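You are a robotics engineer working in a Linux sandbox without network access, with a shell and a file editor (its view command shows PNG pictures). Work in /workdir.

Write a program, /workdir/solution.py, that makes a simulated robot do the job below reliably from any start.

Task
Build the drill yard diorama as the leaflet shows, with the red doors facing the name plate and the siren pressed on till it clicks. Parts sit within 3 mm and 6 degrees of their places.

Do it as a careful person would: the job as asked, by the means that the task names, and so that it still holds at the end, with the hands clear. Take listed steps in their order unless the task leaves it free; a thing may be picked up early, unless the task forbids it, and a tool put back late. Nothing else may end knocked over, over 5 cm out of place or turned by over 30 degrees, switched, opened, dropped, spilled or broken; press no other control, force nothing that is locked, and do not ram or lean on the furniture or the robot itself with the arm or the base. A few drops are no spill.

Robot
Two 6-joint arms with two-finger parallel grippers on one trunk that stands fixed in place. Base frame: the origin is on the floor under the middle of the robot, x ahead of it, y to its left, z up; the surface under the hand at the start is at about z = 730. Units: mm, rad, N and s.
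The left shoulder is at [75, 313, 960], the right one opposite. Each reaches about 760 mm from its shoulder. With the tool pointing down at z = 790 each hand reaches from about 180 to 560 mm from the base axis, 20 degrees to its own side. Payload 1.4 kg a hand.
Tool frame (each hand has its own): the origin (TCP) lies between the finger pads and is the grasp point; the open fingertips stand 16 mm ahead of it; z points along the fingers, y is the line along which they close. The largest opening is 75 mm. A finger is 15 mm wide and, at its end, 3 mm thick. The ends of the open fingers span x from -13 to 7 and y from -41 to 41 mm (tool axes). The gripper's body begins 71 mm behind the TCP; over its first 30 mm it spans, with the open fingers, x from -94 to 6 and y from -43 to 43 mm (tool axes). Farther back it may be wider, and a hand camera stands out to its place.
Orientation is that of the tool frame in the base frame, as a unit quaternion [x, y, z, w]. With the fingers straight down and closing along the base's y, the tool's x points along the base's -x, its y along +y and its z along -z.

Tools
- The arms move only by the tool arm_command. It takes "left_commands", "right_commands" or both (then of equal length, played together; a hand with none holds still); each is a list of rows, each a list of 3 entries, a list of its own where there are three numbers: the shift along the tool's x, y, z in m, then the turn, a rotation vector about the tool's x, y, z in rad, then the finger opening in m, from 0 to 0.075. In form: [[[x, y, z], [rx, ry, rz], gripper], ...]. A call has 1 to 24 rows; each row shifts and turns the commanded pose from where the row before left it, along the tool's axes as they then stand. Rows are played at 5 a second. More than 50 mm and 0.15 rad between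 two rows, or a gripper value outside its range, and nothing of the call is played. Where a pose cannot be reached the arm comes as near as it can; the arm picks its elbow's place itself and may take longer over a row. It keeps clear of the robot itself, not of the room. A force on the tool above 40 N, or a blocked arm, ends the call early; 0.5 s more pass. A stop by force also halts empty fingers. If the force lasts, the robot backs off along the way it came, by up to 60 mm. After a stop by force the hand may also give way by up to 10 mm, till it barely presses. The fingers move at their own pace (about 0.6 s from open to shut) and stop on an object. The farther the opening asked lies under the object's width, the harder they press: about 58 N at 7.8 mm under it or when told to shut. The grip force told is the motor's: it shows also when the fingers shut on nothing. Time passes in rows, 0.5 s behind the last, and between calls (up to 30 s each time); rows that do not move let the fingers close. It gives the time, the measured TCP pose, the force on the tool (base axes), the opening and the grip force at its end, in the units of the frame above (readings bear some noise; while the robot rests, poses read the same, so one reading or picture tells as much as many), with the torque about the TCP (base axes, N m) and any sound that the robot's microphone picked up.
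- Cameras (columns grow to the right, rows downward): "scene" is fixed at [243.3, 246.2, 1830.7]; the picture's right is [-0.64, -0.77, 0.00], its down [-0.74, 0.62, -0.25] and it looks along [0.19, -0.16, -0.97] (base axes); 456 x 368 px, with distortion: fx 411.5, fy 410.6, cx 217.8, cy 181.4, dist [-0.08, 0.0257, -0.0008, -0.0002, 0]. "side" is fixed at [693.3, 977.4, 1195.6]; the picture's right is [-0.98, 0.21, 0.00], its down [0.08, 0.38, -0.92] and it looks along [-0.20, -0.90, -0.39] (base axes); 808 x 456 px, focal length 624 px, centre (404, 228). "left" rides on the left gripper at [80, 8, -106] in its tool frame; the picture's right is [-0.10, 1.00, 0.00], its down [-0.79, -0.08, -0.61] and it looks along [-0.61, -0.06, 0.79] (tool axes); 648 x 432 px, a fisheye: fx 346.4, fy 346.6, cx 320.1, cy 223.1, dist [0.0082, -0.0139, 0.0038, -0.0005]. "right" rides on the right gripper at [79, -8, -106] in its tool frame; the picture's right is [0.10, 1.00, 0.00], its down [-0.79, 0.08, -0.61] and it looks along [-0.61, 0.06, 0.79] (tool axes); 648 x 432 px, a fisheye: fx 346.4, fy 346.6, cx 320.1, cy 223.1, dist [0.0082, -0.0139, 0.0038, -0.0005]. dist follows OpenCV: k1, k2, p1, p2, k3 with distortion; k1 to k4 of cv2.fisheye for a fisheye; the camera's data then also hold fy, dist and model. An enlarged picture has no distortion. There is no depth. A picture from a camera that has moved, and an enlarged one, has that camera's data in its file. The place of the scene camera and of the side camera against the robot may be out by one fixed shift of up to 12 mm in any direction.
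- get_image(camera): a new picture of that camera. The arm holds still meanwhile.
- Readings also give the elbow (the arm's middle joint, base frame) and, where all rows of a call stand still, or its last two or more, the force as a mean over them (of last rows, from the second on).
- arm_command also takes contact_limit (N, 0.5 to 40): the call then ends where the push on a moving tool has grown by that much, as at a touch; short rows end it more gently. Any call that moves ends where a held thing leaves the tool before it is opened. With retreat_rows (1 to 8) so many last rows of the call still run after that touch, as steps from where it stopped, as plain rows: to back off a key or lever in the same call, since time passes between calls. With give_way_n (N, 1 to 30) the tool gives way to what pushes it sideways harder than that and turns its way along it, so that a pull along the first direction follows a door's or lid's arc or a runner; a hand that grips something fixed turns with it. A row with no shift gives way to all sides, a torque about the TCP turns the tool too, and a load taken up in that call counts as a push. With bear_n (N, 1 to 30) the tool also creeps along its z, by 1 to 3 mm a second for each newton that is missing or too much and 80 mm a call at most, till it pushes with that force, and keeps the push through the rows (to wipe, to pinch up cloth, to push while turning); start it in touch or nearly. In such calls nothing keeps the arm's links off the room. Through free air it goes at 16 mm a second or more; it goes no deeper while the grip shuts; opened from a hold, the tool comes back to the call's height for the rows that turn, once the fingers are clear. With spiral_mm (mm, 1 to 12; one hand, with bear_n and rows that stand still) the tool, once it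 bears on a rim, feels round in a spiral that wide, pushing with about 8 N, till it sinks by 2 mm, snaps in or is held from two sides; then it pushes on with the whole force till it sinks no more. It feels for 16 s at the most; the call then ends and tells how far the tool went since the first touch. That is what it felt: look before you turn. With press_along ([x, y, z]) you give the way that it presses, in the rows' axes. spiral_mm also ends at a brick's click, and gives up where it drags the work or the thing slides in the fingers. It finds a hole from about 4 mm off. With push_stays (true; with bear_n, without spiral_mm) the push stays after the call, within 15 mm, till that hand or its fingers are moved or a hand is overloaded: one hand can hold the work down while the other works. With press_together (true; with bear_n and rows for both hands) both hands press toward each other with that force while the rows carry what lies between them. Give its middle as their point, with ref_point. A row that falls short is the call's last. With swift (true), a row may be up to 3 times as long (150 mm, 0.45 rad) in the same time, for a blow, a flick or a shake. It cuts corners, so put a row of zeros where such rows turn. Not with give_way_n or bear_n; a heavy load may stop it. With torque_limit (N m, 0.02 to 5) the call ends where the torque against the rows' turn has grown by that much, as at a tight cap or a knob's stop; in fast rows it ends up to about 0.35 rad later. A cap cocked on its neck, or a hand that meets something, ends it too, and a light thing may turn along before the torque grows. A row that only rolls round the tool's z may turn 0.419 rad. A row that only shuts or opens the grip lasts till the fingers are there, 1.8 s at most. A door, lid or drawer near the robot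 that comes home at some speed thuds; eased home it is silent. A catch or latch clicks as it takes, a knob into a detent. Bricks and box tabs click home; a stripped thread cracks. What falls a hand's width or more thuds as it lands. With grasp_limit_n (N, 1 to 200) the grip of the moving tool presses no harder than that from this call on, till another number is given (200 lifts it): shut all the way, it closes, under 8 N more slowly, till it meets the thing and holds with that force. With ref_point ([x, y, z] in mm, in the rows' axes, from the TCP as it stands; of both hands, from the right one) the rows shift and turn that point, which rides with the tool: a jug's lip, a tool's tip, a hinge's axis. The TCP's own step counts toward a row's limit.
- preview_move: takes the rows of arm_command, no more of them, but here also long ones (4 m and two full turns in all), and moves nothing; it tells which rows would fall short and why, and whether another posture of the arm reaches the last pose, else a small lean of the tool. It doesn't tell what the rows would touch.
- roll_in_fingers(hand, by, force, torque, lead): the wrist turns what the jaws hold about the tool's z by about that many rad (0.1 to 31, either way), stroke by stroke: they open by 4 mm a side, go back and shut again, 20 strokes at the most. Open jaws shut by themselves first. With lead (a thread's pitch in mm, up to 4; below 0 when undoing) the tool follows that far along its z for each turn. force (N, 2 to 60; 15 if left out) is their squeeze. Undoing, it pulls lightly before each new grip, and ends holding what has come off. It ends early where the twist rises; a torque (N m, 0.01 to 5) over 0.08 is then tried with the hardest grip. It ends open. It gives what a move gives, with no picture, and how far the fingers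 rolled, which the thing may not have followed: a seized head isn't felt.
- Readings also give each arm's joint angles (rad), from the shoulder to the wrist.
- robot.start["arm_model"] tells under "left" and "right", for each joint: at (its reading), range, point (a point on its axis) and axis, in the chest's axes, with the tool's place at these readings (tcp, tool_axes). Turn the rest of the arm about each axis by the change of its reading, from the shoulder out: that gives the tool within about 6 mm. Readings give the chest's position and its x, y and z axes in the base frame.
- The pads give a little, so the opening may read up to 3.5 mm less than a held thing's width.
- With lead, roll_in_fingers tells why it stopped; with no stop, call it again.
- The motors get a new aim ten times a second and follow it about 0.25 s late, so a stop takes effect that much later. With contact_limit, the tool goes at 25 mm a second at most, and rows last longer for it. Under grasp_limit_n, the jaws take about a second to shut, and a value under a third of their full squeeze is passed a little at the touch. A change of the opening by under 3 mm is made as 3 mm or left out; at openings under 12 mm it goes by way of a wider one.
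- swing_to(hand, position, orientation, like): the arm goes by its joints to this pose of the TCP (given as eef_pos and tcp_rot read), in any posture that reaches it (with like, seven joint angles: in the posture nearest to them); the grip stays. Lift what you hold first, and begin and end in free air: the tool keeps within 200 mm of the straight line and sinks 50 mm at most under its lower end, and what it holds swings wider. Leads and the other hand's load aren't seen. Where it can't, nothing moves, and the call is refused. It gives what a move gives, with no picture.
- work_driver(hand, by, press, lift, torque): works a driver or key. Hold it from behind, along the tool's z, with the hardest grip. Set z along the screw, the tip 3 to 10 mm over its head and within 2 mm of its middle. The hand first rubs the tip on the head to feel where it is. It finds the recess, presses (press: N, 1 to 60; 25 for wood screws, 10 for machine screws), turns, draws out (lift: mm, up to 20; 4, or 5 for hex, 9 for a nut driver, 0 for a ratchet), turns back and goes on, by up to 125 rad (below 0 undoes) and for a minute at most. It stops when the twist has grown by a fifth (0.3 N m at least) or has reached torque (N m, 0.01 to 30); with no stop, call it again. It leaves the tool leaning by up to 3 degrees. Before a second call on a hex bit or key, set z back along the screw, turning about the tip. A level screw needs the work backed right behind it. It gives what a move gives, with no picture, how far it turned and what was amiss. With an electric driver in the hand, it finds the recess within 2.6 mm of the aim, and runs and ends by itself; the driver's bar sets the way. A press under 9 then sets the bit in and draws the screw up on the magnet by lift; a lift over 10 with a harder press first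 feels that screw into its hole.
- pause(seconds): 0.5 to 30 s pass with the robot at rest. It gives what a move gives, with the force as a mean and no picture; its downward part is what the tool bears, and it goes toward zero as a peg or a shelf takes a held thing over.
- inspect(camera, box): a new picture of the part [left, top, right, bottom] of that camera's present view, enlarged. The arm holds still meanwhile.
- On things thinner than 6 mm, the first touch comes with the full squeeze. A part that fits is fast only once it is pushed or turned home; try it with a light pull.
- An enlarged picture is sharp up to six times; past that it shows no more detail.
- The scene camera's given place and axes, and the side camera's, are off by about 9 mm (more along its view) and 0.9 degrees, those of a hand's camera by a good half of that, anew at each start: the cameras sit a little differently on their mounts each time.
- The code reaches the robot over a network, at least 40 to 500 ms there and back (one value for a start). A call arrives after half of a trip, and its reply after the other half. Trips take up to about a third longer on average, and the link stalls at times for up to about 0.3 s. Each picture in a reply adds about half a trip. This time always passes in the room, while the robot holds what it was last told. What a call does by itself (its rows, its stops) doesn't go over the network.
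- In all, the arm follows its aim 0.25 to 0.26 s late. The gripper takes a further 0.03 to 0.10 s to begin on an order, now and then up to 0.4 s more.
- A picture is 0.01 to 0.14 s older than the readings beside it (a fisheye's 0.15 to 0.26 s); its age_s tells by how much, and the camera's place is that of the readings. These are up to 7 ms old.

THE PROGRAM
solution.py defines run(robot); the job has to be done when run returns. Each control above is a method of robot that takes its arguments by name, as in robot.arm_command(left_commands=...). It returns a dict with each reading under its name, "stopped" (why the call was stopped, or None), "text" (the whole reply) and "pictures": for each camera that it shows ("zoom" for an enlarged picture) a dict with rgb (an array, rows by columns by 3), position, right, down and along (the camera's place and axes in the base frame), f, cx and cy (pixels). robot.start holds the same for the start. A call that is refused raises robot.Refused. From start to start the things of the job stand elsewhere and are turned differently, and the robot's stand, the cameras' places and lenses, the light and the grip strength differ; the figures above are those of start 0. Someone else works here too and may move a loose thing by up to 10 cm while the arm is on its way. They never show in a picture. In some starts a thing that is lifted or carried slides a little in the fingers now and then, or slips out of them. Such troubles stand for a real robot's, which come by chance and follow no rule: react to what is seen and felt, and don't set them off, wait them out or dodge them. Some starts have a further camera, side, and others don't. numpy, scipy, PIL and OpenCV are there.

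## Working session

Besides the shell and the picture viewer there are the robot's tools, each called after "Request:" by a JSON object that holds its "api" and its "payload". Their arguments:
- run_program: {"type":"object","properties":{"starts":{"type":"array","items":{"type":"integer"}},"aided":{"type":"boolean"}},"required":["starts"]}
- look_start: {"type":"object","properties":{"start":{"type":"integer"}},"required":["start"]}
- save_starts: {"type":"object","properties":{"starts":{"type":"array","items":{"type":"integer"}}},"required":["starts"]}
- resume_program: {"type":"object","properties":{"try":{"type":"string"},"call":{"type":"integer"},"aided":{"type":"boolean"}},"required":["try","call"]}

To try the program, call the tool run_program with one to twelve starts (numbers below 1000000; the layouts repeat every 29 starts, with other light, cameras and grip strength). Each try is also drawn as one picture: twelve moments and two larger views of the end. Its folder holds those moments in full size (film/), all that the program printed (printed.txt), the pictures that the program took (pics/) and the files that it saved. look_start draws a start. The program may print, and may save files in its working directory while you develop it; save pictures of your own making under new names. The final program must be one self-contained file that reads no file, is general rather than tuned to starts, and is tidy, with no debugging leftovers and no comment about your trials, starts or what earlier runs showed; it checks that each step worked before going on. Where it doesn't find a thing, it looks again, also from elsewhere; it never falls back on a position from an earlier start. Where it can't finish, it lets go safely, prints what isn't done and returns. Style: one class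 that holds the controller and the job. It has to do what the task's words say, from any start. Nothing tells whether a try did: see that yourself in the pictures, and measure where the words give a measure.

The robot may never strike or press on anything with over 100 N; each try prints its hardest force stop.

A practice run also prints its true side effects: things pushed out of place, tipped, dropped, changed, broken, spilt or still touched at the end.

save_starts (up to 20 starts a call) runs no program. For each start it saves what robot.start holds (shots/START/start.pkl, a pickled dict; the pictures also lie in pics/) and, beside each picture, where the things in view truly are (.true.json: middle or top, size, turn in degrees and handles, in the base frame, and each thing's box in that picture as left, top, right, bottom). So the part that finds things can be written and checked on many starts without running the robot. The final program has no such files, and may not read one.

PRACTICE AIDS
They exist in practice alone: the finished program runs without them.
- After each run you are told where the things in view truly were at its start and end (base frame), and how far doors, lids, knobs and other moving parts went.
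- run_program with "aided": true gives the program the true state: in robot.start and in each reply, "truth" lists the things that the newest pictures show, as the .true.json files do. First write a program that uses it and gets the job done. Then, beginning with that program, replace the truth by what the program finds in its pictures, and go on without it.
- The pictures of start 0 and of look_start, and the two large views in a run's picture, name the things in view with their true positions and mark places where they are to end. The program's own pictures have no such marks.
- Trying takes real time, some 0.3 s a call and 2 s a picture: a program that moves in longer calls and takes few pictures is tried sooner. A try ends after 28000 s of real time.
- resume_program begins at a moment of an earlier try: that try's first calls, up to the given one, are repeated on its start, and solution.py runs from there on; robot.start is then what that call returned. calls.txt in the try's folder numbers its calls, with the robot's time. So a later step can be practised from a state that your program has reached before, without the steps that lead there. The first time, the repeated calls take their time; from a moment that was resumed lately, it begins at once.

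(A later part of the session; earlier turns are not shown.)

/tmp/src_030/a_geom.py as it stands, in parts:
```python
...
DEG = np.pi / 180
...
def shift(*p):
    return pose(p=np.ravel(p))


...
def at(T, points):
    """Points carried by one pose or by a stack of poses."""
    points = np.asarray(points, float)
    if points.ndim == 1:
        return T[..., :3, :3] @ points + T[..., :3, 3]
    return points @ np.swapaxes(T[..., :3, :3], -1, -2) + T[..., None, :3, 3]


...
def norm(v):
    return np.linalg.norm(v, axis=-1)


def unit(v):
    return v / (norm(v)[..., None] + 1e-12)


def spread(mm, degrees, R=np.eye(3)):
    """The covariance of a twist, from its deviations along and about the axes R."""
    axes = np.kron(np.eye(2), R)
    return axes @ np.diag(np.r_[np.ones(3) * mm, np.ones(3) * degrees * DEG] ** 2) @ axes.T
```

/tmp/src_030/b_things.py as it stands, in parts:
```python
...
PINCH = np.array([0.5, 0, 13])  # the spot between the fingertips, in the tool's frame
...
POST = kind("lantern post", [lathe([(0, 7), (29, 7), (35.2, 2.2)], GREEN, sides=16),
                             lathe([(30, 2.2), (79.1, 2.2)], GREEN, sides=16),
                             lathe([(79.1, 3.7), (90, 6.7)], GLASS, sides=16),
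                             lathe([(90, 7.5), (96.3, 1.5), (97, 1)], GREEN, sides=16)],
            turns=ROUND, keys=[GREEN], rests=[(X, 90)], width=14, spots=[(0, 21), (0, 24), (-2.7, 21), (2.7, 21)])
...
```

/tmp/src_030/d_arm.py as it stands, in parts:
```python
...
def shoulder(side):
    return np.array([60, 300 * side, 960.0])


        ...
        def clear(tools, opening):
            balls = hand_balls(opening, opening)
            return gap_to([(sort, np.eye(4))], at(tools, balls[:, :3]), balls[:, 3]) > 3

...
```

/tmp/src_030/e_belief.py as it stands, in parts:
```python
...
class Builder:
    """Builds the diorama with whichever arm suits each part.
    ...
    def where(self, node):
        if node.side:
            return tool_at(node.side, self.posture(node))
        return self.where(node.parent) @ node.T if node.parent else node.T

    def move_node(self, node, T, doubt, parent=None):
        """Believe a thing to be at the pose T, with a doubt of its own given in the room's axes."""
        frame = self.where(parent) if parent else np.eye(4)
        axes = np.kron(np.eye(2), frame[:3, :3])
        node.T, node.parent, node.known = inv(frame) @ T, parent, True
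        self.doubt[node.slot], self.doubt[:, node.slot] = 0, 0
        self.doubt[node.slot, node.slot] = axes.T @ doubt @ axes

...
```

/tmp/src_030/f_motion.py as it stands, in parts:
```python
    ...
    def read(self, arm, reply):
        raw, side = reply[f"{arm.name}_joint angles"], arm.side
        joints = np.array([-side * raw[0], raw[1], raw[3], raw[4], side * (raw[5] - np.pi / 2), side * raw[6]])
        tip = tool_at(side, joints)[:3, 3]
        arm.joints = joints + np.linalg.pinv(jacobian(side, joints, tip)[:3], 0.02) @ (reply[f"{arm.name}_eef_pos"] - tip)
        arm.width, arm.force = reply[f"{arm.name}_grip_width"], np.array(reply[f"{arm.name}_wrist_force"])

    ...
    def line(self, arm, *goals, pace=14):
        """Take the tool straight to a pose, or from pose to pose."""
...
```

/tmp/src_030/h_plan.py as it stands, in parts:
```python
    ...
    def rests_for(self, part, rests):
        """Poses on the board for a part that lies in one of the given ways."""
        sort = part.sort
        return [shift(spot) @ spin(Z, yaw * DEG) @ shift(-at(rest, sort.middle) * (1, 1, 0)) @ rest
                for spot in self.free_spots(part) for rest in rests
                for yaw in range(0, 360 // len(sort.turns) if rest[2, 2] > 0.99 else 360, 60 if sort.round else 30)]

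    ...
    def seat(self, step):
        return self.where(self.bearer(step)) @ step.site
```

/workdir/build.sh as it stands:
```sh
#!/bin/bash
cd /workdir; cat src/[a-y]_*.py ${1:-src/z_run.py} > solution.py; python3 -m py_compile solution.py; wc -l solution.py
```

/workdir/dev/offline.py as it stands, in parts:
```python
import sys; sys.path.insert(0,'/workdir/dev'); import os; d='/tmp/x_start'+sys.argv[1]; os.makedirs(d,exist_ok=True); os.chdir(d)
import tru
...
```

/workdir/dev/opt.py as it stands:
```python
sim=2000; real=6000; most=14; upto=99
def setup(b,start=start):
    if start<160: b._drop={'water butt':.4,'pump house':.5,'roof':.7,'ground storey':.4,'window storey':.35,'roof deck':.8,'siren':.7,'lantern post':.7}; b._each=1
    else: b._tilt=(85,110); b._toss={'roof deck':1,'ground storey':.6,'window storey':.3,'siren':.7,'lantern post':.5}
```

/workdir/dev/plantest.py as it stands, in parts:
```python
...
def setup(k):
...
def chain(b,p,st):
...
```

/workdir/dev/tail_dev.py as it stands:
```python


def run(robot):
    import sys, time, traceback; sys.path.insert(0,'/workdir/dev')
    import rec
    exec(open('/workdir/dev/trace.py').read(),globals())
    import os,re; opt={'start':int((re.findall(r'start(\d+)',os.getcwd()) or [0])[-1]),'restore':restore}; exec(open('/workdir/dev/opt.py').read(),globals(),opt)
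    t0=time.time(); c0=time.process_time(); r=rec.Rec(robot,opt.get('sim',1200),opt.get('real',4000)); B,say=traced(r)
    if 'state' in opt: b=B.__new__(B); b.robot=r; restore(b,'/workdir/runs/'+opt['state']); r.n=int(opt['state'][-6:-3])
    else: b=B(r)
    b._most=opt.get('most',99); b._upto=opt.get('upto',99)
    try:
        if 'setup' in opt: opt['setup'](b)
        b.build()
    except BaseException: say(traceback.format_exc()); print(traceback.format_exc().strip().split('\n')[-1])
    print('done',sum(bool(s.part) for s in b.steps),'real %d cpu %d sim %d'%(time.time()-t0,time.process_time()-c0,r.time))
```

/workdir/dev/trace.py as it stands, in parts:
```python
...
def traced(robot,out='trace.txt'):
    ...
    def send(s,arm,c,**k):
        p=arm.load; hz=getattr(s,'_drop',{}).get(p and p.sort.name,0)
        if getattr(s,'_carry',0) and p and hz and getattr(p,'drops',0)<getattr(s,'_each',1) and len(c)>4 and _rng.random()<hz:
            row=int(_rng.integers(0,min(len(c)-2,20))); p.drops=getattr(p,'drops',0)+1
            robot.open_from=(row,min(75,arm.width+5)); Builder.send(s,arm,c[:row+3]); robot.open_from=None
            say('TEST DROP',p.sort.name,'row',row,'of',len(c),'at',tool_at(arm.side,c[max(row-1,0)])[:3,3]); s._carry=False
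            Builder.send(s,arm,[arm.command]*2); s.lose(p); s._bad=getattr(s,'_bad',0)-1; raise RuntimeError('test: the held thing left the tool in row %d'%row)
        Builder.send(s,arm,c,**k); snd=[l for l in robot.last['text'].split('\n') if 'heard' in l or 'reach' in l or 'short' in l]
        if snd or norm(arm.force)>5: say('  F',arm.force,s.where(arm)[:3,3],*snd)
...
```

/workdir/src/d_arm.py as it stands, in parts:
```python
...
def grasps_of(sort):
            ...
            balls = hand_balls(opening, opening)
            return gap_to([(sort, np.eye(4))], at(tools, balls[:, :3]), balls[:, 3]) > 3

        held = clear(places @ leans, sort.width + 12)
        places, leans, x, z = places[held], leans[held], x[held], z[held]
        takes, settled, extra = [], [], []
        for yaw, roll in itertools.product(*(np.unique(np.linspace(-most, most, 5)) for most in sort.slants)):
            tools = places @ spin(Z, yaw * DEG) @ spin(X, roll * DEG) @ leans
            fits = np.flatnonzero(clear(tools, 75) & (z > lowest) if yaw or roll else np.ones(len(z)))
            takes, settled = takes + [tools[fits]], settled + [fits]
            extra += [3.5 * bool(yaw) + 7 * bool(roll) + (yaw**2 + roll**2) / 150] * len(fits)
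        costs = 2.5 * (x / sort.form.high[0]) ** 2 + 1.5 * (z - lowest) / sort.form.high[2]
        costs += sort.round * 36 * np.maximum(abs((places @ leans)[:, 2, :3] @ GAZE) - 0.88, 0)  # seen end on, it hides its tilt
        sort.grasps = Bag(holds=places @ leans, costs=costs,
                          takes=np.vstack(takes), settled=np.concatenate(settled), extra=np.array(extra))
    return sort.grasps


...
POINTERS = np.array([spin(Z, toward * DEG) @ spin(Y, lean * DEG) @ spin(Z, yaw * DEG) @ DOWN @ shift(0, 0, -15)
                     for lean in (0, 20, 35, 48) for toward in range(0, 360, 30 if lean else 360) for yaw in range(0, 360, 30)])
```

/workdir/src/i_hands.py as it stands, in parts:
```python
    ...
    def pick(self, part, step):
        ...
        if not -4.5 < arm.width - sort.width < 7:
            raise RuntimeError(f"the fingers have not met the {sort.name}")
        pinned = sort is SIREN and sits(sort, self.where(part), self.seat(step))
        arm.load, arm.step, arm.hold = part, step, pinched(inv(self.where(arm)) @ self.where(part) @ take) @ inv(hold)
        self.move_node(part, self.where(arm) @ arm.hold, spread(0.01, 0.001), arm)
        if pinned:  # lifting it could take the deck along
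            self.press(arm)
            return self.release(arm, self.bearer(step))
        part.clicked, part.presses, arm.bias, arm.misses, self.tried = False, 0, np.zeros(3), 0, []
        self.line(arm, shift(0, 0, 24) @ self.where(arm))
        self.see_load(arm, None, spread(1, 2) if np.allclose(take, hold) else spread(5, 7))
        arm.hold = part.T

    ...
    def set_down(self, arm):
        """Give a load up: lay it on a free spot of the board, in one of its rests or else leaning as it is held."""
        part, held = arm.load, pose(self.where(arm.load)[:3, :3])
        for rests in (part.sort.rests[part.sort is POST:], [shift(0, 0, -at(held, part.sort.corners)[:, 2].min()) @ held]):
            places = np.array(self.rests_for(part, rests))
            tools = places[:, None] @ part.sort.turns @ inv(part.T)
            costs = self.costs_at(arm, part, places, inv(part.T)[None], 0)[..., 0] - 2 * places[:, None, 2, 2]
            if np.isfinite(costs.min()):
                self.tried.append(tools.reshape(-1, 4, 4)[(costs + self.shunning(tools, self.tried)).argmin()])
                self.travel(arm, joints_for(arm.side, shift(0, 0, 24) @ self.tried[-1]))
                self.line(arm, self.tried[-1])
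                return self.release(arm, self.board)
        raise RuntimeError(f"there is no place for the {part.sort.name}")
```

```bash
cd /workdir; python3 - <<'E'
import sys; sys.path.insert(0,'/workdir/dev'); from ed import *
sub('i_hands','''        for rests in (part.sort.rests[part.sort is POST:], [shift(0, 0, -at(held, part.sort.corners)[:, 2].min()) @ held]):
            places = np.array(self.rests_for(part, rests))
''','''        leaning = [shift(0, 0, -at(held, part.sort.corners)[:, 2].min()) @ held]
        for height, rests in itertools.product((0, 6, 14), (part.sort.rests[part.sort is POST:], leaning)):
            places = shift(0, 0, height) @ np.array(self.rests_for(part, rests))
''')
s=open('dev/trace.py').read()
s=s.replace("robot.open_from=(row,min(75,arm.width+5)); Builder.send(s,arm,c[:row+3]); robot.open_from=None","robot.open_from=(row,min(75,arm.width+5))\n            try: Builder.send(s,arm,c[:row+3])\n            finally: robot.open_from=None")
open('dev/trace.py','w').write(s)
E
grep -n "pump house" runs/031_start148/trace.txt | grep -v "see " | cut -c1-150 | head -5; awk '/pick pump house/{f=1} f' runs/031_start148/trace.txt | grep -v "withdraw\|  F \|miss " | cut -c1-150 | head -90
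```

```text
6: 12     6    found ('water butt', [376, -193, 759], 1.0) ('pump house', [724, -177, 763], 0.98) ('roof', [528, -109, 753], 1.0) ('storey', [378, 250
91: 83   158  pick pump house pump house
92: 83   158   plan_pick pump house pump house 
93: 83   158   shove pump house pump house
94: 83   158    plan_shove pump house pump house
 83   158  pick pump house pump house
 83   158   plan_pick pump house pump house 
 83   158   shove pump house pump house
 83   158    plan_shove pump house pump house
 83   158      -> right [ 683.  -163.6  756.5] [0.6 0.8 0. ] 20 tilt 35 to [ 726.  -172.6  756.5]
 85   170    see right board 0.64/248 2.3mm 0.1d; pump h 0.74/224 0.3mm 0.7d
 89   180    grip 75 -> 75.0
 90   180    see right board 0.59/245 3.7mm 0.5d; pump h 0.66/233 10.0mm 12.5d
 90   180  pick pump house pump house
 90   180   plan_pick pump house pump house 
 90   180   shove pump house pump house
 90   180    plan_shove pump house pump house
 90   180      -> right [ 709.1 -134.   757.1] [-0.3 -1.   0. ] 40 tilt 48 to [ 731.3 -205.   757.1]
 92   185    see right board 0.66/209 1.8mm 0.3d; pump h 0.65/226 3.8mm 0.2d
 96   194    grip 0 -> 0.3
 97   194    see right board 0.65/248 2.3mm 0.3d; pump h 0.74/228 9.0mm 8.3d; NO roof 0.32/32 0.4mm 0.0d
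 97   194  pick pump house pump house
 97   194   plan_pick pump house pump house 
 97   194     -> right at [ 739.1 -204.8  729.1] pinch [36. -0. 36.] tilt 55 askew
100   204   see right board 0.74/241 3.0mm 0.4d; pump h 0.63/218 5.9mm 1.1d; lanter 0.63/177 1.8mm 0.3d
102   207   see right board 0.68/171 2.8mm 0.3d; pump h 0.47/214 2.8mm 0.4d; lanter 0.59/192 1.7mm 0.2d
106   215   grip 0 -> 58.2
107   217   lose pump house
107   217   !! RuntimeError('the right arm was stopped: stopped in row 4 (right hand): the held thing left the tool; the commanded pose is now the mea
108   219   grip 60.6 -> 60.6
109   221  seek pump house
111   224   see right base 0.51/200 0.1mm 0.1d
111   224   found ('pump house', [742, -203, 757], 1.0)
111   224  pick pump house pump house
111   224   plan_pick pump house pump house 
111   224     -> right at [ 741.9 -203.4  729.5] pinch [36. -0. 36.] tilt 55 askew
113   230   see right board 0.73/241 19.0mm 3.2d; pump h 0.64/220 8.3mm 1.3d; lanter 0.61/196 3.4mm 0.4d
115   233   see right board 0.69/148 9.1mm 1.8d; pump h 0.48/213 5.1mm 0.3d
117   237   !! RuntimeError('the right arm was stopped: stopped in row 1 (right hand): the held thing left the tool; the commanded pose is now the mea
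118   239   grip 72.3 -> 72.3
119   241  pick pump house pump house
119   241   plan_pick pump house pump house 
119   241     -> right at [ 747.  -199.6  727.3] pinch [36. -0. 36.] tilt 55 askew
121   244   see right pump h 0.60/219 10.9mm 3.2d; lanter 0.60/228 3.0mm 0.2d
121   244   plan_pick pump house pump house 
121   244   shove pump house pump house
121   244    plan_shove pump house pump house
121   244      -> right [ 746.9 -237.6  754.6] [0.9 0.4 0. ] 20 tilt 48 to [ 767.4 -187.7  754.6]
123   252    see right board 0.60/103 4.2mm 0.4d; pump h 0.74/227 5.0mm 0.5d
127   261    grip 75 -> 75.0
128   261    see right board 0.56/75 7.7mm 0.7d; pump h 0.69/217 6.6mm 1.0d
128   261  pick pump house pump house
128   261   plan_pick pump house pump house 
128   261   shove pump house pump house
128   261    plan_shove pump house pump house
128   261      -> right [ 737.2 -183.1  758.4] [0.4 0.9 0. ] 20 tilt 48 to [ 780.1 -180.9  758.4]
131   275    see right board 0.52/245 6.4mm 0.4d; pump h 0.72/234 4.6mm 0.3d
135   284    grip 0 -> 0.2
136   284    see right board 0.58/245 2.7mm 0.4d; pump h 0.73/223 7.0mm 2.7d
136   284  pick pump house pump house
136   284   plan_pick pump house pump house 
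136   284   shove pump house pump house
136   284    plan_shove pump house pump house
136   284      -> right [ 751.8 -174.7  757.6] [0.6 0.8 0. ] 20 tilt 48 to [ 794.4 -180.6  757.6]
138   290    see right pump h 0.58/231 2.7mm 0.3d; NO roof 0.40/50 1.7mm 0.2d
142   300    grip 75 -> 75.0
143   300    see right board 0.32/147 20.5mm 4.0d; pump h 0.64/226 19.1mm 7.7d; NO roof 0.04/17 0.1mm 0.0d; NO lanter 0.03/42 0.6mm 0.1d
143   300  pick pump house pump house
143   300   plan_pick pump house pump house 
143   300   shove pump house pump house
143   300   !! RuntimeError('no hand can take the pump house to its place')
144   302  pick pump house pump house
144   302   plan_pick pump house pump house 
144   302   shove pump house pump house
144   302   !! RuntimeError('no hand can take the pump house to its place')
145   305  pick pump house pump house
145   305   plan_pick pump house pump house 
145   305   shove pump house pump house
145   305   !! RuntimeError('no hand can take the pump house to its place')
146   307  pick pump house pump house
146   307   plan_pick pump house pump house 
146   307   shove pump house pump house
146   307   !! RuntimeError('no hand can take the pump house to its place')
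147   309  pick pump house pump house
147   309   plan_pick pump house pump house 
147   309   shove pump house pump house
147   309   !! RuntimeError('no hand can take the pump house to its place')
148   311  pick pump house pump house
148   311   plan_pick pump house pump house 
148   311   shove pump house pump house
148   311   !! RuntimeError('no hand can take the pump house to its place')
149   313  pick pump house pump house
149   313   plan_pick pump house pump house 
149   313   shove pump house pump house
149   313   !! RuntimeError('no hand can take the pump house to its place')
```

```bash
cd /workdir; sed -n 60,185p src/b_things.py
```

```text
def fingers(opening):
    """A gripper's two fingers and its body, in the tool's frame."""
    pieces = [solid([(x, side * (opening / 2 + y), z) for z, back, *faces in pair
                     for x in (back, FINGER_FRONT) for y in faces], CARBON)
              for side in (-1, 1) for pair in zip(FINGER, FINGER[1:])]
    form = shape(pieces + [box((-90, FINGER_FRONT), (-43, 43), (-90, -55), CARBON)])
    level = form.edges[:, :2, 2]
    form.edges, form.sharp, form.hollow = (
        values[(level.max(1) > -50) & ((level[:, 0] != level[:, 1]) | (level[:, 0] == FINGER[0][0]))]
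        for values in (form.edges, form.sharp, form.hollow))
    return form


def kind(name, pieces, blocks=None, turns=1, keys=(), rests=(), width=None, spots=(), sides=(0,), slants=(0, 0)):
    """A sort of thing.

    blocks are boxes (two corners each) that enclose it, turns is its symmetry about z and keys are the colours
    that give it away. rests are its ways to lie other than upright, as an axis and degrees. The fingers
    take it across its width at the spots (x, z and perhaps a roll about x), from the sides (degrees about z),
    and at need askew by up to the slants (degrees about z and x).
    """
    form = shape(pieces)
    blocks = np.array(blocks or [(form.low, form.high)], float)
    corners = np.vstack([piece.points for piece in pieces])
    rests = [spin(axis, degrees * DEG) for axis, degrees in ((Z, 0), *rests)]
    rests = [shift(0, 0, -at(rest, corners)[:, 2].min()) @ rest for rest in rests]
    counts = np.ceil((blocks[:, 1] - blocks[:, 0]) / 20).astype(int) + 1
    skin = [point for (low, high), count in zip(blocks, counts) if width
            for point in itertools.product(*map(np.linspace, low, high, count))]
    return Bag(name=name, form=form, blocks=blocks, middle=(form.low + form.high) / 2, corners=corners,
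               radius=norm(form.high - form.low) / 2, skin=np.array(skin), keys=keys, rests=rests,
               turns=spin(Z, np.arange(turns) * 2 * np.pi / turns), round=turns == ROUND,
               width=width, spots=spots, sides=sides, slants=slants, grasps=None)


def storey(name, trim, turns):
    return kind(name, walls(28, 28, 50) + trim, [((-28, -28, 0), (28, 28, 50)), ((-22, -22, 50), (22, 22, 58))],
                turns, [BRICK], [(X, 90), (X, 180)] + [(X, -90), (Y, 90), (Y, -90)] * (turns == 1), 56,
                [(0, 26), (0, 38)], range(0, 360 // turns, 90), (26, 18))


ROUND = 24
STOREY = storey("storey", [], 4)
GROUND = storey("ground storey", doors(28, 0, 12.5, 39.3), 1)
WINDOW = storey("window storey", [p for k in range(4) for p in framed(k, 28, (-10.4, 10.4), (13.7, 38.7), PANE)], 4)
HOUSE_TRIM = [p for k in (1, 3) for p in framed(k, 46, (-9.4, 9.4), (16, 35.2), PANE)]
HOUSE_TRAITS = dict(blocks=[((-46, -26, 0), (46, 26, 48)), ((-40, -20, 48), (40, 20, 56))], keys=[BRICK], width=52,
                    rests=[(X, 90), (X, -90), (Y, 90), (Y, -90), (X, 180)],
                    spots=[(x, z) for x in (-36, -18, 0, 18, 36) for z in (24, 36)]
                    + [(x, 38, roll) for x in (-18, 18) for roll in (-90, 90)], slants=(26, 18))
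SHELL = kind("pump house", walls(46, 26, 48) + HOUSE_TRIM, turns=2, **HOUSE_TRAITS)
HOUSE = kind("pump house", walls(46, 26, 48) + HOUSE_TRIM + doors(26, -21, 16, 37) + doors(26, 21, 16, 37),
             sides=(0, 180), **HOUSE_TRAITS)
ROOF = kind("roof", [loft([(0, 49, 29), (9.6, 49, 29)], STONE, bottom=CREAM), loft([(9.6, 49, 29), (25.8, 49, 0.2)], SLATE),
                     loft([(24.5, 49, 1.3), (26.6, 49, 1.3)], TILE), recess(40.2, 20.2, SHADE, PAVING)],
            [((-49, -29, 0), (49, 29, 10)), ((-49, -22, 10), (49, 22, 18)), ((-49, -9, 18), (49, 9, 27))],
            2, [SLATE, CREAM], [(X, 150), (Y, 90)], 58, [(x, z) for x in (-32, -16, 0, 16, 32) for z in (5, 6.5, 8)],
            slants=(26, 24))
DECK = kind("roof deck", [loft([(0, 29, 29), (12, 29, 29)], STONE), recess(22.2, 22.2, STONE),
                          lathe([(12, 6.9), (24.7, 6.9)], IRON), lathe([(24.7, 4.6), (30, 4.6), (31, 3.4)], IRON)]
            + [box(*[(-28, 28), (y - 0.9, y + 0.9)][::order], (20.8, 22.6), YELLOW)
               for order in (1, -1) for y in (-27.3, 27.3)],
            [((-29, -29, 0), (29, 29, 23)), ((-5, -5, 23), (5, 5, 31))],
            4, [STONE], [(X, 90), (X, 163)], 58, [(x, z) for x in (-14, 0, 14) for z in (5.5, 7, 9)],
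            slants=(26, 0))
SIREN = kind("siren", [lathe([(0, 9.5), (13.4, 9.5)], SCARLET), lathe([(13.4, 10.4), (16.4, 5.8), (17.8, 1)], RED),
                       lathe([(0, 4.8), (7.5, 4.8)], DOOR, hole=True)],
             turns=ROUND, keys=[RED], rests=[(X, 85), (X, 153)], width=20,
             spots=[(0, 5.5), (0, 7), (0, 9), (0, 11), (-3, 10), (3, 10)])
SLOTTED_SIREN = shape(SIREN.form.pieces + [solid(at(T, list(itertools.product((8.5, 9.6), (-0.6, 0.6), (4.2, 11.1)))), PANE)
                                           for T in SIREN.turns[::2]])
BUTT = kind("water butt", [lathe([(0, 13.3), (1.7, 15), (34.4, 15), (36.6, 9.5), (38, 1)], BLUE)]
            + [lathe([(z - 0.6, 15.3), (z + 0.6, 15.3)], IRON) for z in (13.5, 27.9)],
            turns=ROUND, keys=[BLUE], rests=[(X, 90)], width=30, spots=[(0, 19), (0, 25)])
POST = kind("lantern post", [lathe([(0, 7), (29, 7), (35.2, 2.2)], GREEN, sides=16),
                             lathe([(30, 2.2), (79.1, 2.2)], GREEN, sides=16),
                             lathe([(79.1, 3.7), (90, 6.7)], GLASS, sides=16),
                             lathe([(90, 7.5), (96.3, 1.5), (97, 1)], GREEN, sides=16)],
            turns=ROUND, keys=[GREEN], rests=[(X, 90)], width=14, spots=[(0, 21), (0, 24), (-2.7, 21), (2.7, 21)])
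BASE = kind("base", base_pieces(), [((-130, -70, 0), (130, 70, 14.5)), ((-94, 2, 14), (123, 53, 22))])
BOARD = kind("board", [loft([(0, 380, 160), (BOARD_HEIGHT, 380, 160)], PINE, top=GREY),
                       loft([(BOARD_HEIGHT, 15, 50), (BOARD_HEIGHT + 10, 15, 50)], PINE, (320, 60))],
             [((-380, -160, -20), (380, 160, BOARD_HEIGHT)), ((305, 10, 0), (335, 110, BOARD_HEIGHT + 10))])
TABLE = kind("table", [box((-700, 545), (-260, 560), (-20, 0), CLOTH)],
             [((-700, -300, -100), (600, 600, 0)), ((545, -700, 0), (800, 600, 900))])
LEAFLET = kind("leaflet", [box((-210, 210), (0, 307), (-2, 0), PAPER)])
LEAFLET_SITE = shift(0, 233, 0) @ spin(X, 60 * DEG)  # about where it leans, in the board's frame
TRUNK = kind("trunk", [box((-100, 135), (-390, 390), (800, 905), CARBON)])
GUARD = kind("zone that the arms' controller shuns", [box((-100, 166), (-430, 430), (760, 885), CARBON)])
PARKED_HAND = kind("parked hand", [box((-120, 110), (-70, 70), (-280, 16), CARBON)])

# The leaflet's steps: the part, the step that it stands on (or the base), its place there,
# how deep it goes in, and from how far aside it is still guided in.
STEPS = ((BUTT, None, (*BUTT_SITE, BASE_HEIGHT), 8, 2.4),
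         (HOUSE, None, (*HOUSE_SITE, BASE_HEIGHT), 8, 2.2),
         (ROOF, 1, (0, 0, 48), 8, 2.2),
         (GROUND, None, (*TOWER_SITE, BASE_HEIGHT), 8, 2.2),
         (WINDOW, 3, (0, 0, 50), 8, 2.2),
         (WINDOW, 4, (0, 0, 50), 8, 2.2),
         (DECK, 5, (0, 0, 50), 8, 2.2),
         (SIREN, 6, (0, 0, 23.5), 7.5, 1.4),
         (POST, None, (*POST_SITES[0], 5), 12, 1.4),
         (POST, None, (*POST_SITES[1], 5), 12, 1.4))


def alike(sort, T, near):
    """Of the poses in which a part looks as it does at T, the one turned most like the pose near."""
    M, pitch = inv(T) @ near, 2 * np.pi / len(sort.turns)
    yaw = np.arctan2(M[1, 0] - M[0, 1], M[0, 0] + M[1, 1])
    return T @ spin(Z, yaw if sort.round else round(yaw / pitch) * pitch)


def misfit(sort, T, seat):
    """How far a part lies beside a seat and above it (mm), and how far it is turned from it (degrees)."""
    twist = twist_between(alike(sort, seat, T), T)
    return norm(twist[:2]), twist[2], norm(twist[3:]) / DEG


def sits(sort, T, seat):
    """Whether a part is in a seat, which its height tells best. The siren may stand loosely on its pin."""
    aside, above, askew = misfit(sort, T, seat)
    if sort is SIREN:
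        return aside < 4 and -5 < above < 6 and askew < 20
    return abs(above) < 4 and (aside < 6 and askew < 8 if sort.round else aside < 2.6 and askew < 4.5)
```

```bash
cd /workdir/dev; ls ../runs/031_start148 | head -30 | tr '\n' ' '; python3 show.py 031_start148 85 100 121 143 cols=2 w=600
```

```text
calls.txt film film.png log.pk pics printed.txt solution.py state_025.pk state_042.pk state_052.pk state_083.pk state_090.pk state_097.pk state_111.pk state_119.pk state_128.pk state_136.pk state_143.pk state_144.pk state_145.pk state_146.pk state_147.pk state_148.pk state_149.pk state_150.pk trace.txt trace.txt.pk 
```

View /tmp/s.png

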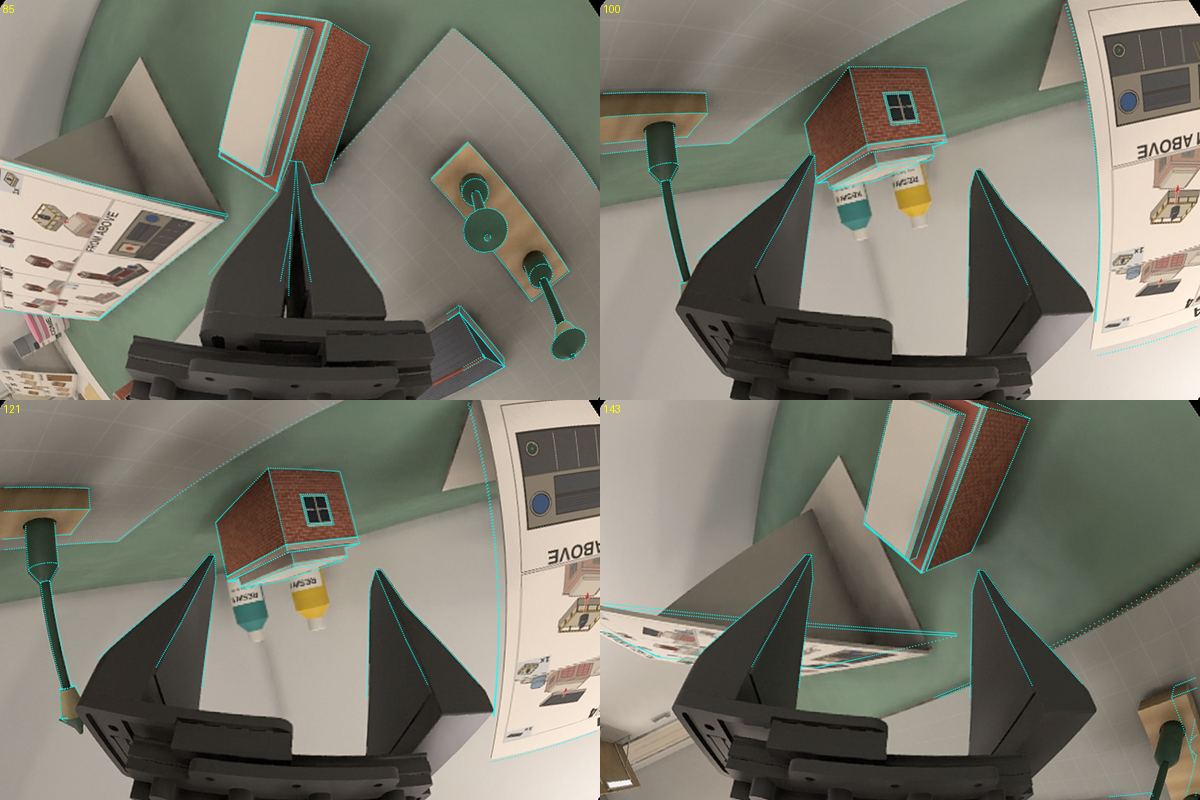

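```bash
cd /workdir; cat dev/plantest.py; cat dev/st.py; sed -n 1,22p src/e_belief.py; sed -n 1,8p src/b_things.py >/dev/null; grep -n "PINCH *=\|^FINGER" -A1 src/*.py | head -12
```

```text
exec(open('/workdir/dev/lib.py').read())
class Fake:
    def __init__(s,k): s.start=tru.start(k)
def setup(k):
    b=Builder(Fake(k)); W=world(tru.truth(k)); z=spread(1,1)
    B=W[-1][1]; b.move_node(b.board,B,z); b.table.known=True
    b.move_node(b.base,[T for s,T in W if s is BASE][0],z,b.board)
    b.move_node(b.leaflet,B@LEAFLET_SITE,z,b.board)
    have=[(s,T) for s,T in W if s.width]
    if sum(s is POST for s,T in have)<2: have=[(s,T) for s,T in have if s is not POST]+[(POST,B@shift(*x,9)) for x in HOLDER_SITES]
    for p,st in zip(b.parts,b.steps):
        i=next((i for i,(s,T) in enumerate(have) if s is st.sort),None)
        if i is None: print('  no truth',st.sort.name); continue
        p.sort,T=have.pop(i); b.move_node(p,T,z,b.board)
    for a in b.arms: a.joints=np.array(PARKED[a.name],float)
    return b
def chain(b,p,st):
    msg=''
    for n in range(7):
        try:
            if not p.known: raise RuntimeError('?')
            plan=b.plan_pick(p,st,[]); T=b.where(p)
            if not plan:
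                t0=time.time(); arm,tools,push=b.plan_shove(p,st); tw=twist_between(T,push.place)
                msg+=' <%s %dmm tilt%d z%d: %d,%d,%dd %ds>'%(arm.name[0],push.length,np.arccos(-tools[1][2,2])/DEG,at(tools[1],(0,0,15))[2],*tw[:2],tw[5]/DEG,time.time()-t0); b.move_node(p,push.place,spread(1,1),b.board); continue
            arm,take,hold=plan
            c1=b.costs_at(arm,p,T[None],take[None])[0,0,0]
            p.parent=arm; p.T=inv(hold); arm.load=p; arm.step=st
            t=b.plan_put(arm,[]); U=b.over(t,0)
            c2=b.costs_at(arm,p,U[None],hold[None])[0,0,0]
            msg+=' %s%s%.0f,%.0f'%(arm.name[0].upper(),'*'*(not np.allclose(take,hold)),c1,c2)+('e%.1f'%joints_for(arm.side,U@hold)[2] if joints_for(arm.side,U@hold)[2]<.8 else '')+('(%d,%d)'%(np.arccos(-(T@take)[2,2])/DEG,np.arccos(-(U@hold)[2,2])/DEG) if abs(T[2,2])<.5 else '')
            arm.load=None; b.move_node(p,U,spread(1,1),t.bearer)
            if misfit(p.sort,U,b.seat(st))[0]<1: return msg
        except RuntimeError as e: msg+=' '+str(e)[:14]; break
    b.move_node(p,b.seat(st),spread(1,1),b.bearer(st)); p.sort=st.sort
    for a in b.arms: a.load=None
    return msg+' FAIL'
if __name__=='__main__':
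  drop=sys.argv[1]=='drop'
  for k in map(int,sys.argv[1+drop:]):
    b=setup(k); msg=''; t0=time.time(); rng=np.random.default_rng(k)
    for p,st in zip(b.parts,b.steps):
        msg+=' |'+st.sort.name.split()[-1][:4]
        if drop and p.known:
            a,c=b.where(p)[:3,3],b.seat(st)[:3,3]
            for _ in range(200):
                i=rng.integers(len(p.sort.rests)); r=p.sort.rests[i]; q=b.level_at(a+(c-a)*rng.random()+rng.normal(size=3)*40)
                T=shift(q)@spin(Z,rng.random()*6.3)@shift(-at(r,p.sort.middle)*(1,1,0))@r
                if gap_to(b.obstacles(p),at(T,p.sort.corners)[None]+Z*1.5)[0]>0.5: break
            b.move_node(p,T,spread(1,1),b.board); msg+='[%d %d,%d,%d]'%(i,*q)
        m=chain(b,p,st)
        msg=msg+m if not drop or 'FAIL' in m or '<' in m else msg[:msg.rindex('[')]+'%d:%d'%(i,m.count(',')) if p.known else msg
        st.part=p
    print(k,msg,'%.0fs'%(time.time()-t0),flush=True)
exec(open('/workdir/dev/lib.py').read())
exec('import zlib'+open('/workdir/dev/show.py').read().split("if __name__")[0].split('import zlib')[1])
exec(open('/workdir/dev/trace.py').read())
def state(run,n):
    b=Builder.__new__(Builder); restore(b,'/workdir/runs/%s/state_%03d.pk'%(run,n)); return b
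# ---------------------------------------------------------------- the job

JOINT_OFFSETS = np.array([0.8, 2, 2, 2.4, 0.8, 2.4]) * DEG  # how far a joint may lie from its reading
JOINT_PLAY = np.array([0.12, 0.12, 0.14, 0.16, 0.14, 0.25]) * DEG  # the part of that which changes with each move
PARKED = {"left": (0.6, -0.36, 2.2, 1.3, 0, -0.8), "right": (-0.1, -0.36, 2.2, 1.3, 0, -0.8)}
CARRYING_GRIP, PRESSING_GRIP = 18, 58  # N; the hollow parts stand no hard grip
CLICKS = ("click", "snap")  # what the microphone makes of the siren's catch
SLIPS = [(drop, 0) for drop in (-5, 0, 6, 12, 18)] + [(0, swing) for swing in range(-90, 91, 12)]  # mm, degrees
TILT_DOUBT = 0.035  # rad by which the hand may lean other than planned
SEARCH = 1.4 * np.array([(0, 0), (1, 0), (-1, 0), (0, 1), (0, -1)])  # mm by which a blocked load is tried aside
HOVER = 4.5  # mm over the mouth of a seat
REGRASP = 6  # the cost of setting a part down on the way, against those of strain and of narrow gaps
WORKPLACE = (470, 270)  # half the length and width of the area around the board in which parts are sought


class Builder:
    """Builds the diorama with whichever arm suits each part.

    Arms, cameras and things are nodes, each with a pose in its parent's frame. One Kalman filter holds the
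    doubt about them all, so every picture both places the things and corrects the arms' readings.
    """

src/b_things.py:7:PINCH = np.array([0.5, 0, 13])  # the spot between the fingertips, in the tool's frame
src/b_things.py-8-GAZE = unit(PINCH - (80, 0, -106))  # the way from the hand's camera to that spot
--
src/b_things.py:10:FINGER = ((16, -6, 0, 2.8), (-9, -29, 0.8, 7.2), (-30, -48, 2, 16), (-50, -80, 4.3, 24.4), (-74, -100, 4.3, 24.4))
src/b_things.py:11:FINGER_FRONT = 6.5  # with FINGER's z, x of the back edge, inner and outer face
src/b_things.py-12-
```

```bash
cd /workdir; ./build.sh dev/tail_dev.py >/dev/null; cat dev/lib.py | head -20; cat > dev/t48.py <<'E'
exec(open('/workdir/dev/plantest.py').read().split("if __name__")[0])
for k in map(int,sys.argv[1:]):
    b=setup(k); p,st=b.parts[0],b.steps[0]; b.move_node(p,b.seat(st),spread(1,1),b.base); st.part=p
    p,st=b.parts[1],b.steps[1]; T=b.where(p); r=T[:2,3]-shoulder(-1 if T[1,3]<50 else 1)[:2]
    psi=np.degrees(np.arccos(abs(unit(r)@T[:2,0])))
    pp=b.plan_pick
    def spy(*a):
        r=pp(*a)
        if r: log.append('x%d y%d r%d t%d'%(abs(at(r[1],PINCH)[0]),np.degrees(np.arcsin(abs(r[1][0,1]))),np.degrees(np.arcsin(abs(r[1][2,1]))),np.degrees(np.arccos(-(b.where(p)@r[1])[2,2]))))
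        return r
    log=[]; b.plan_pick=spy
    print(k,T[:3,3].round(),'R%d psi%d'%(norm(r),psi),chain(b,p,st),log,flush=True)
E
(python3 dev/t48.py 3 0 17 20 28 > /tmp/a.txt &  python3 dev/t48.py 6 8 14 21 26 >/tmp/b.txt; wait); cat /tmp/a.txt /tmp/b.txt
```

```text
import sys,glob,pickle,time
sys.path.insert(0,'/workdir/dev')
exec(compile(''.join(open(f).read() for f in sorted(glob.glob('/workdir/src/[a-y]_*.py'))),'/tmp/all.py','exec'))
open('/tmp/all.py','w').write(''.join(open(f).read() for f in sorted(glob.glob('/workdir/src/[a-y]_*.py'))))
from mont import mont
import kin,tru
np.set_printoptions(precision=2,suppress=True,linewidth=170)
def overlay(view,things,others=(),crop=None,up=1,gamma=.8,size=600):
    e=edge_points(view,list(things),list(others),1,4000)
    im=(255*(view.rgb/255.)**gamma).astype('u1'); u=project(view,e.points)
    if crop and len(u):
        c=(u.min(0)+u.max(0))/2; h=(u.max(0)-u.min(0)).max()*crop/2
        k=size/(2*h); M=np.array([[k,0,size/2-k*c[0]],[0,k,size/2-k*c[1]]])
        im=cv2.warpAffine(im,M,(size,size),flags=cv2.INTER_CUBIC); u=u*k+M[:,2]
    elif up>1:
        im=cv2.resize(im,None,fx=up,fy=up,interpolation=cv2.INTER_CUBIC); u=(u+.5)*up-.5
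    for p in u: cv2.circle(im,(int(p[0]*16),int(p[1]*16)),10,(0,255,255),-1,cv2.LINE_AA,4)
    return im
def render(view,things,k=2):
    h,w=view.rgb.shape[:2]; px=np.stack(np.meshgrid(np.arange(0,w,k),np.arange(0,h,k)),-1)
3 [ 708. -180.  736.] R658 psi77  <r 40mm tilt48 z783: -22,26,13d 2s> R*0,1 ['x36 y24 r18 t45']
0 [674. 145. 739.] R633 psi86  <l 65mm tilt48 z766: 7,42,-38d 2s> L*2,1 L0,0 ['x18 y13 r0 t46', 'x0 y0 r0 t14']
17 [ 626. -201.  739.] R574 psi77  R*0,0 ['x0 y12 r18 t32']
20 [632. -31. 737.] R632 psi63  R*1,2 L0,0 ['x36 y26 r0 t54', 'x0 y0 r0 t22']
28 [639. -36. 736.] R636 psi70  L*1,1 ['x36 y26 r0 t54']
6 [619. 138. 739.] R581 psi78  L*3,0 ['x0 y13 r0 t37']
8 [616. -29. 739.] R618 psi64  R*1,1 ['x0 y13 r0 t52']
14 [608.  61. 739.] R597 psi57  L3,0 L0,0 ['x0 y0 r0 t29', 'x0 y0 r0 t7']
21 [ 607. -135.  739.] R571 psi81  R*1,0 ['x18 y25 r0 t37']
26 [ 624. -166.  739.] R579 psi54  R*1,1 ['x0 y13 r0 t46']
```

```bash
cd /workdir; python3 - <<'E'
import sys; sys.path.insert(0,'/workdir/dev'); from ed import *
sub('d_arm','''            fits = np.flatnonzero(clear(tools, 75) & (z > lowest) if yaw or roll else np.ones(len(z)))
''','''            bites = abs(x) + sort.width / 2 * np.tan(abs(yaw) * DEG) < sort.form.high[0] - 3.5  # neither finger is at a corner
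            fits = np.flatnonzero(clear(tools, 75) & (z > lowest) & bites if yaw or roll else np.ones(len(z)))
''')
sub('b_things','''spots=[(x, z) for x in (-36, -18, 0, 18, 36) for z in (24, 36)]
''','''spots=[(x, z) for x in (-36, -16, 0, 16, 36) for z in (24, 36)] + [(-28, 36), (28, 36)]
''')
sub('d_arm','for lean in (0, 20, 35, 48) for','for lean in (0, 20, 35, 48, 60) for')
E
(python3 dev/t48.py 3 0 17 20 28 > /tmp/a.txt &  python3 dev/t48.py 6 8 14 21 26 >/tmp/b.txt; wait); cat /tmp/a.txt /tmp/b.txt
```

```text
3 [ 708. -180.  736.] R658 psi77  <r 65mm tilt59 z783: 10,-41,38d 2s> R*2,1 ['x28 y12 r0 t46']
0 [674. 145. 739.] R633 psi86  <l 65mm tilt48 z766: 7,42,-38d 2s> L*1,1 L0,0 ['x28 y13 r0 t46', 'x0 y0 r0 t14']
17 [ 626. -201.  739.] R574 psi77  R*0,0 ['x0 y12 r18 t32']
20 [632. -31. 737.] R632 psi63  R*2,2 L0,0 ['x28 y26 r0 t54', 'x0 y0 r0 t22']
28 [639. -36. 736.] R636 psi70  L*1,2 ['x28 y26 r0 t54']
6 [619. 138. 739.] R581 psi78  L*3,0 ['x0 y13 r0 t37']
8 [616. -29. 739.] R618 psi64  R*1,1 ['x0 y13 r0 t52']
14 [608.  61. 739.] R597 psi57  L2,0 L0,0 ['x16 y0 r0 t37', 'x0 y0 r0 t7']
21 [ 607. -135.  739.] R571 psi81  R*1,0 ['x15 y25 r0 t37']
26 [ 624. -166.  739.] R579 psi54  R*1,1 ['x0 y13 r0 t46']
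```

```bash
cd /workdir; python3 - <<'E'
import sys; sys.path.insert(0,'/workdir/dev'); from ed import *
sub('i_hands','''        part.clicked, part.presses, arm.bias, arm.misses, self.tried = False, 0, np.zeros(3), 0, []
        self.line(arm, shift(0, 0, 24) @ self.where(arm))
''','''        self.line(arm, shift(0, 0, 24) @ self.where(arm))
        part.clicked, part.presses, arm.bias, arm.misses, self.tried = False, 0, np.zeros(3), 0, []
''')
E
awk '/TEST TOSS lantern/{f=1} f' runs/031_start160/trace.txt | grep -v "withdraw\|  F \|miss \|plan_p" | cut -c1-140 | head -60
```

```text
290   462  TEST TOSS lantern post [ 389.  -355.7  832.8]
290   462  lose lantern post
291   463  grip 75 -> 74.7
292   465  seek lantern post
294   469   see right board 0.30/252 3.3mm 0.5d
294   469   overview
303   475    see scene base 0.48/247 0.0mm 0.1d; board 0.44/245 0.2mm 0.0d; NO pump h 0.48/68 0.0mm 0.0d; NO ground 0.50/231 0.0mm 0.0d; NO 
303   475    found ('lantern post', [430, -361, 744], 0.16)
303   475  pick lantern post lantern post
303   475     -> right at [ 491.5 -325.6  730.8] pinch [ 0.  0. 24.] tilt 37 
305   483   see right base 0.56/224 0.8mm 0.2d; lanter 0.66/177 4.6mm 1.2d; lanter 0.58/223 2.4mm 2.4d
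307   486   see right base 0.50/106 1.6mm 0.2d; lanter 0.52/163 2.1mm 1.3d; NO water  0.52/19 0.4mm 0.0d
309   491   grip 0 -> 12.8
311   492   see right base 0.53/107 1.4mm 0.2d; NO water  0.57/13 0.3mm 0.0d
312   492   see right NO lanter 0.53/54 0.1mm 0.4d
312   492     load 0.25 [-13.9   1.1  -8.1] axis [-65   2 -76] anchor [-12.9  -0.   -7.3]
313   498  TEST TOSS lantern post [ 467.6 -300.4  812.2]
313   498  lose lantern post
314   500  grip 75 -> 75.0
315   502  seek lantern post
317   506   see right base 0.53/238 1.5mm 0.5d; board 0.65/244 2.1mm 0.2d; NO water  0.09/31 0.1mm 0.0d
317   506   overview
326   512    see scene base 0.47/247 0.0mm 0.0d; board 0.44/245 0.1mm 0.0d; NO pump h 0.47/68 0.0mm 0.0d; NO ground 0.50/212 0.1mm 0.0d; NO 
328   518   see right base 0.58/133 0.7mm 0.2d
330   521   see right base 0.52/20 1.0mm 0.1d
333   527   see left base 0.59/96 1.6mm 0.2d; board 0.58/237 1.6mm 0.2d
335   532   see left base 0.60/184 0.8mm 0.2d; NO ground 0.58/23 0.1mm 0.0d
338   539   see right base 0.47/240 3.5mm 0.4d
340   542   see right base 0.43/239 2.6mm 0.3d; NO pump h 0.39/63 0.3mm 0.0d
342   547   see right base 0.48/252 3.1mm 0.3d; NO pump h 0.56/68 0.1mm 0.0d
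345   556   see left base 0.51/209 2.2mm 0.4d; NO window 0.34/122 0.0mm 0.0d
345   556  pick lantern post lantern post
345   556     -> right at [ 426.2 -409.3  737.2] pinch [ 0.   2.7 21. ] tilt 31 
349   568   see right lanter 0.45/219 2.6mm 1.8d
351   571   see right board 0.39/247 1.8mm 0.4d; NO lanter 0.20/194 1.4mm 8.1d
351   571   !! RuntimeError('the lantern post is not between the fingers')
352   574  pick lantern post lantern post
352   574     -> right at [ 426.8 -409.5  740. ] pinch [ 0.  0. 24.] tilt 32 
354   576   see right board 0.64/244 3.0mm 0.5d; lanter 0.46/216 4.5mm 3.8d
356   579   see right board 0.40/246 1.5mm 0.3d; NO lanter 0.23/217 2.7mm 9.2d
356   579   !! RuntimeError('the lantern post is not between the fingers')
357   582  pick lantern post lantern post
357   582     -> right at [ 426.7 -409.7  740.5] pinch [ 0.  0. 24.] tilt 32 
359   584   see right board 0.65/244 3.1mm 0.5d; lanter 0.44/219 5.1mm 4.6d
361   586   see right board 0.48/238 1.8mm 0.3d; NO lanter 0.18/222 2.8mm 5.7d
361   586   !! RuntimeError('the lantern post is not between the fingers')
362   589  pick lantern post lantern post
362   589     -> right at [ 426.6 -409.4  740.6] pinch [ 0.  0. 24.] tilt 32 
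364   596   see right board 0.65/244 2.6mm 0.4d; lanter 0.45/215 5.0mm 3.2d
366   599   see right NO lanter 0.21/221 3.4mm 6.8d
366   599   !! RuntimeError('the lantern post is not between the fingers')
367   602  pick lantern post lantern post
367   602     -> right at [ 426.6 -409.5  741.1] pinch [ 0.  0. 24.] tilt 48 
370   614   see right lanter 0.55/106 5.6mm 1.8d
370   614     -> right at [ 426.1 -407.1  737.3] pinch [ 0.   2.7 21. ] tilt 31 
373   628   see right board 0.63/243 3.4mm 0.5d; lanter 0.45/213 2.8mm 2.6d
375   631   see right board 0.38/247 1.8mm 0.3d; NO lanter 0.23/210 3.1mm 6.6d
375   631   !! RuntimeError('the lantern post is not between the fingers')
376   634  pick lantern post lantern post
376   634     -> right at [ 426.7 -409.4  740.7] pinch [ 0.  0. 24.] tilt 47 
```

```bash
cd /workdir/dev; python3 show.py 031_start160 349 351 359 370 cols=2 w=600
```

```text
(no output)
```

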